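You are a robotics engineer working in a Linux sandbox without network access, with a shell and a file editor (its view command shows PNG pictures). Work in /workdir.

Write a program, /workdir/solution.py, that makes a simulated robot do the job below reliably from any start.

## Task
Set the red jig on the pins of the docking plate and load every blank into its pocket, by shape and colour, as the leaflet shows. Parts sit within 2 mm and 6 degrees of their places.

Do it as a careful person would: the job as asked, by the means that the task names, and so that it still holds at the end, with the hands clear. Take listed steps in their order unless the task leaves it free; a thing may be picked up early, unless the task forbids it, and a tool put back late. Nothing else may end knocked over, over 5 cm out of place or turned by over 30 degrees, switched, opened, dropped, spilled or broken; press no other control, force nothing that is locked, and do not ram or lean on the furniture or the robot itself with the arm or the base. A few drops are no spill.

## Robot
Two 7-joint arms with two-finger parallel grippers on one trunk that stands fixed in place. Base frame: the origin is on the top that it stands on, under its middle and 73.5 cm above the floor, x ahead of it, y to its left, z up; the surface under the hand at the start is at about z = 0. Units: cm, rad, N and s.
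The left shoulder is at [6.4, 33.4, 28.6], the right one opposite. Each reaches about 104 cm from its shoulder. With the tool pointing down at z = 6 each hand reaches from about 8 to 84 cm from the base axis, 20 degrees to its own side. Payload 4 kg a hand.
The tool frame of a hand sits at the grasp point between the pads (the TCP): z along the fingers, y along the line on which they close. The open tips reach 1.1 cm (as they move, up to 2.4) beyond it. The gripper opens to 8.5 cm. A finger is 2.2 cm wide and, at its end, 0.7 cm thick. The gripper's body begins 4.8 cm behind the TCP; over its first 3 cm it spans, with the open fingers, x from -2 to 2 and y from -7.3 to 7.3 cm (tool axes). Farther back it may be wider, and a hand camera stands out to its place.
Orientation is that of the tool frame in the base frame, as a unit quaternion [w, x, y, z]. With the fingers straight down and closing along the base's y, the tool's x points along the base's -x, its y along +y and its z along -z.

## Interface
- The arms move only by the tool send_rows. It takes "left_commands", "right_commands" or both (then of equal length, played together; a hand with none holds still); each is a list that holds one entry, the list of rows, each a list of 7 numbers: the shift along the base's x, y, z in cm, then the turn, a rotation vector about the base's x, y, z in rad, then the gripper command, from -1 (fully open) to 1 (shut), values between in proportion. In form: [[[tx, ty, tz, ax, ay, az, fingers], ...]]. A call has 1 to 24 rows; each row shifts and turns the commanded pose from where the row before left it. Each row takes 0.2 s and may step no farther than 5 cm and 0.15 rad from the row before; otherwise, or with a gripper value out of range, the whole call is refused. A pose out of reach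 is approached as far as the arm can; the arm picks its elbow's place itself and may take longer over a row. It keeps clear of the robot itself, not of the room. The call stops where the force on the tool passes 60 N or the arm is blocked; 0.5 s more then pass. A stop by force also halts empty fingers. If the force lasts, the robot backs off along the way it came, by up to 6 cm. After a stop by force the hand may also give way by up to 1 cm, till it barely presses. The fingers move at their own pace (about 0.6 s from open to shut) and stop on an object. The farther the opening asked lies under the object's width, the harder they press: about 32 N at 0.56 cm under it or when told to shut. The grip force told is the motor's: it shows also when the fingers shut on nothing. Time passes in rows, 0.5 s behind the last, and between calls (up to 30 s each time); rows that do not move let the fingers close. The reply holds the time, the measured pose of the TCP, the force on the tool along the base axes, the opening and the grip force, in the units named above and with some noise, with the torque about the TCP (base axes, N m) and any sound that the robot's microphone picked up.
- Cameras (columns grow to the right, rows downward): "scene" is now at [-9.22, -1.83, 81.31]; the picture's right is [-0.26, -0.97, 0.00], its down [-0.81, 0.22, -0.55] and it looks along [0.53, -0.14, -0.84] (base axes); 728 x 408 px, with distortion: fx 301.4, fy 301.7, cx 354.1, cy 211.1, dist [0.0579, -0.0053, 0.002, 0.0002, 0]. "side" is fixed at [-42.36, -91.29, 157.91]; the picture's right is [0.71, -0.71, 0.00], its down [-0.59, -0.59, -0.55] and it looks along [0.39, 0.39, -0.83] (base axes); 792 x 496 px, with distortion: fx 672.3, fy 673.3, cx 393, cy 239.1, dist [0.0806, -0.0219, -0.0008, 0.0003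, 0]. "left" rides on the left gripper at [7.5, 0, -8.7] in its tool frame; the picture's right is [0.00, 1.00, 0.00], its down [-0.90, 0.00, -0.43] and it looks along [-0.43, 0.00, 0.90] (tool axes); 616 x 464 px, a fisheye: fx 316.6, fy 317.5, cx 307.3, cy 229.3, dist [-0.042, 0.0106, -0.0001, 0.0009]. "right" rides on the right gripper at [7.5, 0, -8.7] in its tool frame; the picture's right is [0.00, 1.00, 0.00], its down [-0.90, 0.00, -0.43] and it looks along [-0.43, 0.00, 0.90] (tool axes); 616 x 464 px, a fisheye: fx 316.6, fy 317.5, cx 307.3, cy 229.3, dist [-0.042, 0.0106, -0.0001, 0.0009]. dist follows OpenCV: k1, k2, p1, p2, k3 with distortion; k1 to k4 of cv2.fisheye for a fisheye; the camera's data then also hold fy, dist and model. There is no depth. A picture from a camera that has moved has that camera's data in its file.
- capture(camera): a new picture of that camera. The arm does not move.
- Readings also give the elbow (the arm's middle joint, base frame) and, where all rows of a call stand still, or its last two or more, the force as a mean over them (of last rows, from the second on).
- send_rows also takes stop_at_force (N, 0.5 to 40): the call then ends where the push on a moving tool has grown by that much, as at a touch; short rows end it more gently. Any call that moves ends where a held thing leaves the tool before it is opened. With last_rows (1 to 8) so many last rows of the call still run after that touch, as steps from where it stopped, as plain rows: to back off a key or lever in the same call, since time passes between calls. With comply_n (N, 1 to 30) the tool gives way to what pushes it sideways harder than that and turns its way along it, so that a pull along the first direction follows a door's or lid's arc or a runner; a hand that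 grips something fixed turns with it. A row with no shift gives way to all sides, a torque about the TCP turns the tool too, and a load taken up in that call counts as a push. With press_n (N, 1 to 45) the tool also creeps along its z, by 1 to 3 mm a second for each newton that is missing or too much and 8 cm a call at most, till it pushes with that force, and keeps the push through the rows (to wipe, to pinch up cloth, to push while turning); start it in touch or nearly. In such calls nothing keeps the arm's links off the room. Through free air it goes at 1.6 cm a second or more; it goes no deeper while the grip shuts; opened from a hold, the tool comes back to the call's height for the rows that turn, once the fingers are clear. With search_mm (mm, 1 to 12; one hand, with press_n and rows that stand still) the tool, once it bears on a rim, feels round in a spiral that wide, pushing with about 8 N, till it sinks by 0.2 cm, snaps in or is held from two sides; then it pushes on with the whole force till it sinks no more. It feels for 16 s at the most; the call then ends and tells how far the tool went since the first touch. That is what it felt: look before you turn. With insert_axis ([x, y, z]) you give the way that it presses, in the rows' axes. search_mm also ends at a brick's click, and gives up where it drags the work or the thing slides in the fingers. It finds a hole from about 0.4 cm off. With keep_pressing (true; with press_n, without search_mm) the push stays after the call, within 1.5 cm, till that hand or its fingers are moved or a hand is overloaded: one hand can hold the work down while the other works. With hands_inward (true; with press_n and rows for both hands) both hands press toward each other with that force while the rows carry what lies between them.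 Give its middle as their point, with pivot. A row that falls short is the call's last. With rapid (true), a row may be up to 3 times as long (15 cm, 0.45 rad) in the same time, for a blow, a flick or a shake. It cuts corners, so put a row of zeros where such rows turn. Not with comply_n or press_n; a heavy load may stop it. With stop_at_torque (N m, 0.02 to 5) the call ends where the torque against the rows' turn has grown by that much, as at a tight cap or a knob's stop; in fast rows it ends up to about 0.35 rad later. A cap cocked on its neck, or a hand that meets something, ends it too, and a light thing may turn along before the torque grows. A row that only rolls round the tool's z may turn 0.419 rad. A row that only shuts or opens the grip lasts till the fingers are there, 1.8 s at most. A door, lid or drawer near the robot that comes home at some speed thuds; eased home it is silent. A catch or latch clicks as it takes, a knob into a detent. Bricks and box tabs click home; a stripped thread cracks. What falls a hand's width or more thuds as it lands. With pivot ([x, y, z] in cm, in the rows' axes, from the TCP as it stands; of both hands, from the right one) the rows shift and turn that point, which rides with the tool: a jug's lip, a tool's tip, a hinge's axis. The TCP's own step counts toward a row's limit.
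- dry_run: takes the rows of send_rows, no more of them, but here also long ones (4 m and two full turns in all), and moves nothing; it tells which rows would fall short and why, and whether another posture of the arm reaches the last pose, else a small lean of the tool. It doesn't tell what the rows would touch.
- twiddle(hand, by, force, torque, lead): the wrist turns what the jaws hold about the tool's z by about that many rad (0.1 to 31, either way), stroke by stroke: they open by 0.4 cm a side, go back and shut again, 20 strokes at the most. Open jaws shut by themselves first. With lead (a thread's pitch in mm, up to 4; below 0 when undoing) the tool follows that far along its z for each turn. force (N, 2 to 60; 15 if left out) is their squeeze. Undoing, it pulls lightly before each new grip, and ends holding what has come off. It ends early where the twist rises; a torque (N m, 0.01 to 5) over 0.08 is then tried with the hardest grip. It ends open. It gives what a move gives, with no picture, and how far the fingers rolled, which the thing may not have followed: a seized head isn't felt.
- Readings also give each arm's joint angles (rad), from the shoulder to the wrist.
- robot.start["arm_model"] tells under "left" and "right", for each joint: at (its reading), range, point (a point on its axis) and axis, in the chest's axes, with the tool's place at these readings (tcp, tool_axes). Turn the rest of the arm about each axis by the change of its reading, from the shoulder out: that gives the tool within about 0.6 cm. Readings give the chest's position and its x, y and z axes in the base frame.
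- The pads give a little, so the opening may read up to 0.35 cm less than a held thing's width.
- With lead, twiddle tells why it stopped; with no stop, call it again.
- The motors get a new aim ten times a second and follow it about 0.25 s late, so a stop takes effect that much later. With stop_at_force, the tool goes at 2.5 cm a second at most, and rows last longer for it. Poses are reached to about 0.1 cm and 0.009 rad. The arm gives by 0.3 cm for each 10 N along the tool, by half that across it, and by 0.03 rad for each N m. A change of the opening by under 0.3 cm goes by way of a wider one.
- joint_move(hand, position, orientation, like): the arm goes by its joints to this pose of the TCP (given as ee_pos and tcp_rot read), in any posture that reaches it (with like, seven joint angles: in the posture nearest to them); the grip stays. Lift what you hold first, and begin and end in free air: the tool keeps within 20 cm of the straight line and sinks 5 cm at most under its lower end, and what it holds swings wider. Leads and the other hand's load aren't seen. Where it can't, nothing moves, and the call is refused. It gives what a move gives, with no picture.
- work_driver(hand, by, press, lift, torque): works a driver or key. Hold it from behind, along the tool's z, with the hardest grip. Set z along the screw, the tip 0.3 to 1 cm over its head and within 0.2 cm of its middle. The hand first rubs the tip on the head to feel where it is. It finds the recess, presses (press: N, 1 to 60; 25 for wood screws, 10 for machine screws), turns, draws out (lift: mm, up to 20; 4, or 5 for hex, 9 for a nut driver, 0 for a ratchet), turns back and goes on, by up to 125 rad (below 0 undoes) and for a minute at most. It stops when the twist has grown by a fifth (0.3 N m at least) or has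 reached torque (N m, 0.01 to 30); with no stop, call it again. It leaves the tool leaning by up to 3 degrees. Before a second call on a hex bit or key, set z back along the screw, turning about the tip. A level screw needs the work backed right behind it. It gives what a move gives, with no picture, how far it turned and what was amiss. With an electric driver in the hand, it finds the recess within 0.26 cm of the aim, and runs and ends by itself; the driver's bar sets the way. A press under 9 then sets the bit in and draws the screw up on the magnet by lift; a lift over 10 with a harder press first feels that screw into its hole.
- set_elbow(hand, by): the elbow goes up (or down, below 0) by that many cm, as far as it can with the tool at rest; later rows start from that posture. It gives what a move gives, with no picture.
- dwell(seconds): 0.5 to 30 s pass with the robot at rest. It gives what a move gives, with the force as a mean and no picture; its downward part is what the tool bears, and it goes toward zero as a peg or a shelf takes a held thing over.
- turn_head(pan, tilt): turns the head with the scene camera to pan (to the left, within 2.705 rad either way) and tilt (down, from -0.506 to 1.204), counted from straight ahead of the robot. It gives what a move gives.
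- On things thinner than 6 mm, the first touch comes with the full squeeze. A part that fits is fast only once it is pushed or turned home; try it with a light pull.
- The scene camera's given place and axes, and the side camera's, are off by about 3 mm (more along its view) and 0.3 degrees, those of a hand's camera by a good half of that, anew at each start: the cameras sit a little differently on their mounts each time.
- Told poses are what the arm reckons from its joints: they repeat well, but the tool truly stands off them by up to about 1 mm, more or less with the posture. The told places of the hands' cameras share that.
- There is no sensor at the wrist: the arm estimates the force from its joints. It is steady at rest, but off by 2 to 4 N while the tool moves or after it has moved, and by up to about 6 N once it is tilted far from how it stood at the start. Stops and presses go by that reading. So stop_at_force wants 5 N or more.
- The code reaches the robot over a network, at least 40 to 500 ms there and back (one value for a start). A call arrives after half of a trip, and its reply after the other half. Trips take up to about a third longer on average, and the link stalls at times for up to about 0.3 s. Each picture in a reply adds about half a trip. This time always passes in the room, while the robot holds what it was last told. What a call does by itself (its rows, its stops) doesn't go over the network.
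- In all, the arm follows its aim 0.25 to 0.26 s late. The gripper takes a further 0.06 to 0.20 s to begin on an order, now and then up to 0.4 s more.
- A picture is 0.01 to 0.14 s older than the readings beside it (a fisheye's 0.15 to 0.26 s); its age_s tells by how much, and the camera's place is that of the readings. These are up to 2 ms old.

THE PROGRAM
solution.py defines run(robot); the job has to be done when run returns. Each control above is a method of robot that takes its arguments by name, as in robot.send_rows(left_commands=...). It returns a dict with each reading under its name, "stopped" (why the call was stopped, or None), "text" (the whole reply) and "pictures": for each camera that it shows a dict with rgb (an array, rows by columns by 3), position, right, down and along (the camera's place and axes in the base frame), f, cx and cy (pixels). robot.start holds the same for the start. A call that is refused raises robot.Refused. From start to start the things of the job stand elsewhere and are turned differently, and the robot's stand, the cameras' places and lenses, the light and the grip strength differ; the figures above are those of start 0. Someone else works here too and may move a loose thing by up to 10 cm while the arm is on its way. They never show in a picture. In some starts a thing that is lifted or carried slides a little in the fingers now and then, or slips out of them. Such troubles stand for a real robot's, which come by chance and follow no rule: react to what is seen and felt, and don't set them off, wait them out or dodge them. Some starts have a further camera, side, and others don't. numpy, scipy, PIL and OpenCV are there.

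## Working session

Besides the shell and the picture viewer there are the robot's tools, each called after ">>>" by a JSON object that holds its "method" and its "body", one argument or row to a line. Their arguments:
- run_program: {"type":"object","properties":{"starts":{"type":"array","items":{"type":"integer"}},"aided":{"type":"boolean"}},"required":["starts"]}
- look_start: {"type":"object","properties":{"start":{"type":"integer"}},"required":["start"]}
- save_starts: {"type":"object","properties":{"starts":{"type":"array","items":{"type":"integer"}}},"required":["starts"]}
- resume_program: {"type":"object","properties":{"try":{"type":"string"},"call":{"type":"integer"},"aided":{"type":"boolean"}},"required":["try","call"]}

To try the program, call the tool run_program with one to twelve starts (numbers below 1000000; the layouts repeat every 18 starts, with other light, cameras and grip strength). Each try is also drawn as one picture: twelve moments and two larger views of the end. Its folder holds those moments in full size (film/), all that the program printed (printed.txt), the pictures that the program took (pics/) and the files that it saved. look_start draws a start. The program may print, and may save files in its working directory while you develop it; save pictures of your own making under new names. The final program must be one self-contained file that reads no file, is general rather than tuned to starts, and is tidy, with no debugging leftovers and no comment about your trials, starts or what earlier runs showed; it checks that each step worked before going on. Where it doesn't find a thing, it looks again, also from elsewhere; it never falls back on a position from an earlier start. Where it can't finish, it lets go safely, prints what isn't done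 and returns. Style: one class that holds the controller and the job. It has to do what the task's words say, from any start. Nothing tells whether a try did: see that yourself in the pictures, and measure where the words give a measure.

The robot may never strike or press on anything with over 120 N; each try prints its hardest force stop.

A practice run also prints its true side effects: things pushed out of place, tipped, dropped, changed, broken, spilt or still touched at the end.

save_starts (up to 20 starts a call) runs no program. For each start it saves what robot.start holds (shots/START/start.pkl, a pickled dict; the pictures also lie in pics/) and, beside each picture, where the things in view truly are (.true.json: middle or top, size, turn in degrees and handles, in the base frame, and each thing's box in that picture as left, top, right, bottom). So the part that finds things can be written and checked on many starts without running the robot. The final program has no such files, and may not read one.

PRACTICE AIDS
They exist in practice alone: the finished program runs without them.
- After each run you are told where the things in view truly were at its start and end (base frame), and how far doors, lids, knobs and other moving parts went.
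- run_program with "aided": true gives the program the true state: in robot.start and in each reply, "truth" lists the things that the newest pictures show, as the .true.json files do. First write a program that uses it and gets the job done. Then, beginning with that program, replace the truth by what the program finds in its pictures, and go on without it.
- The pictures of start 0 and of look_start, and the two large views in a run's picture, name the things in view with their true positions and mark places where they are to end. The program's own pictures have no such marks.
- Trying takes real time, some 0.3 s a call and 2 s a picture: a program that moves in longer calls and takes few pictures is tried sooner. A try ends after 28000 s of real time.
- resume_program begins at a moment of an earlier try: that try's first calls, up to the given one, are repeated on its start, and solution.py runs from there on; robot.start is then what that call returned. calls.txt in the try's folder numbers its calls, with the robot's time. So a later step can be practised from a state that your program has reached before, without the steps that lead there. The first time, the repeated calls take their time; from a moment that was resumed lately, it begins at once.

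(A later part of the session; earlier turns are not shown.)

View /workdir/runs/044_start8019/film.png

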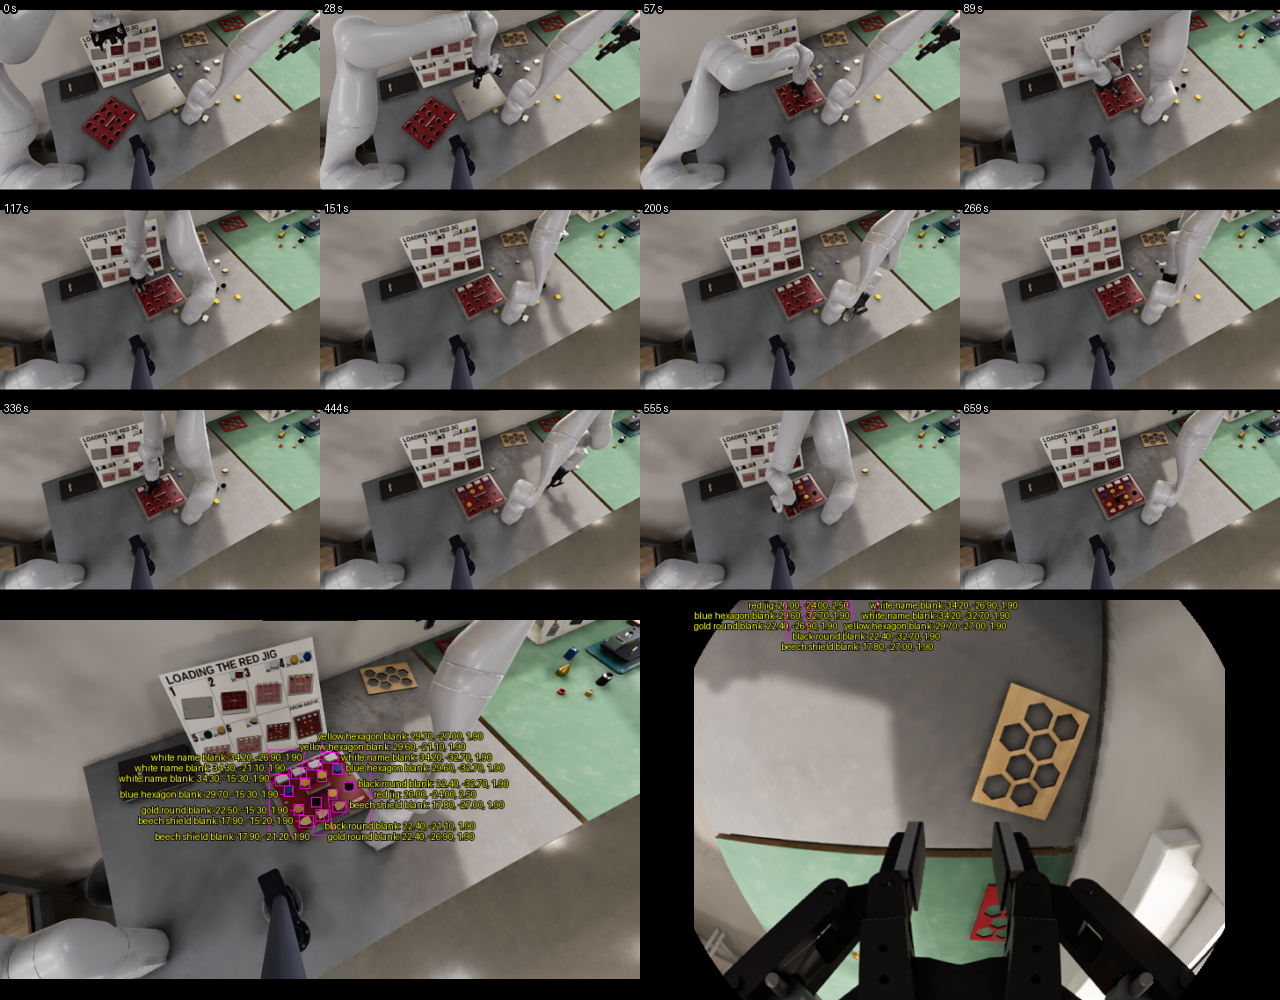

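```bash
cd /workdir && cmp solution.py runs/044_start8019/solution.py && echo "same file" && tail -4 solution.py && cat runs/044_start*/printed.txt | sort | uniq -c; grep -n "#" solution.py | cut -c1-150 | head -50
```

```text
same file


def run(robot):
    JigLoader(robot).run()
     12 The jig is docked and loaded.
      1 Trying again: the beech piece slipped out of the fingers.
      1 Trying again: the black piece slipped out of the fingers.
      1 Trying again: the gold piece slipped out of the fingers.
      1 Trying again: the grip on the beech piece missed.
      1 Trying again: the grip on the white piece missed.
28:# Shapes: the outline, how often it repeats in a full turn, the bevel at its foot, the sides that it
29:# can stand on as (the way they face, how far out), and the grips as (turn, width, x, cost).
48:# The leaflet's loading steps in their order: (colour, x, y, turn) in the jig, FRONT at the lower right.
59:RESTING_HEIGHTS = (1.4, 2.2, 2.6, 3.2, 4.0)  # a blank's top on: table, plate, pocket, jig, seated blank
60:BENCH_FRONT, BENCH_BACK, BENCH_SIDE = 47.0, 39.5, 62.0  # the free bench top, from the plate's middle
66:STAND = [  # the robot's fixed parts as (outline, middle of the top, depth)
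67:    (regular(12, 5.3), (5.45, 33, 11), 11), (regular(12, 5.3), (5.45, -33, 11), 11),  # the arms' feet
68:    (regular(12, 5.7), (6, 33, 36), 25), (regular(12, 5.7), (6, -33, 36), 25),  # the shoulders
69:    (regular(12, 5.5), (0, 0, 4.5), 4.5), (rectangle(3.6, 3.6), (0, 0, 9), 9),  # the mast's foot and neck
70:    (rectangle(10.1, 2.6), (-3, 0, 11), 3.5), (rectangle(7, 2), (-4.5, 0, 99), 90),  # its bracket and pole
72:TIP, WRIST, FULL_OPENING = 2.37, 33.4, 8.5  # the TCP and the wrist from the fingertips
75:LIFT = 2.2  # how high things are carried
76:STANDOFF, JIG_STANDOFF = 4.4, 11.0  # how far back a hand looks before it grips
77:GRIP_PLAY, TIGHT_PLAY = 1.2, 0.7  # how much wider than a thing the fingers open, with and without room
78:ROOM = 6.5  # how far apart two blanks' middles lie if neither hinders a grip on the other
79:DEEP = -1.05  # fingertips from a blank's top face: the firmest grip, too deep to seat it by
80:BLANK_GRIP_LEVELS = ((-0.7, 0.0), (-0.45, 2.0), (DEEP, 0.5))  # level and cost
82:RIGHTING_GRIPS = (  # for a blank on its side or upside down: tilt, level, reach beyond its middle, and cost
84:LIKELY, SURE = 0.54, 0.67  # scores of a blank's match
85:ATTEMPTS, LOOKS, SURVEYS = 12, 10, 20  # for one thing: grips, and close looks and wide looks before a grip
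88:# ---------------------------------------------------------------- geometry
316:        bite = beyond * np.tan(tilt) - level  # how far the fingers reach down the middle of a side
378:# ---------------------------------------------------------------- pictures
781:# ---------------------------------------------------------------- the controller and the job
790:        self.scatter = np.zeros(6)  # the part of the last move's miss that the next move won't repeat
791:        self.setbacks = {hand: 0.0 for hand in SHOULDERS}  # added cost for a hand whose plans have failed
792:        self.misses = []  # the hand's poses at grips that have failed
793:        self.mounts = {}  # each hand camera's correction, once it is measured
796:        self.loose, self.seated = [], {}  # the known blanks: lying about, and by pocket
797:        self.load = None  # the plan for what the hand holds
798:        self.astray = None  # a thing that has left the hand and has to be found again
801:    # ---- moving
885:    # ---- planning
940:        costs += 25 * np.maximum(-holds[:, 5] - 0.45, 0)  # too flat a view to aim by
956:        for miss in self.misses:  # change the height or the lean, and the closing line
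1076:    # ---- looking
1314:    # ---- handling
1318:        if self.readings[self.hand + "_joint angles"][5] < -0.3:  # the wrist has flipped over
1355:        miss = combined(inverse(plan.pick), self.pose()) * [1, 0, 1, 0, 0, 1]  # the fingers square up the rest
1424:                    if abs(hold[5]) > 2:  # now on its side, where a look hardly tells its top from its foot
1460:    # ---- the job
1542:        except Exception as trouble:  # whatever ends the job, the hand has to let go safely
```

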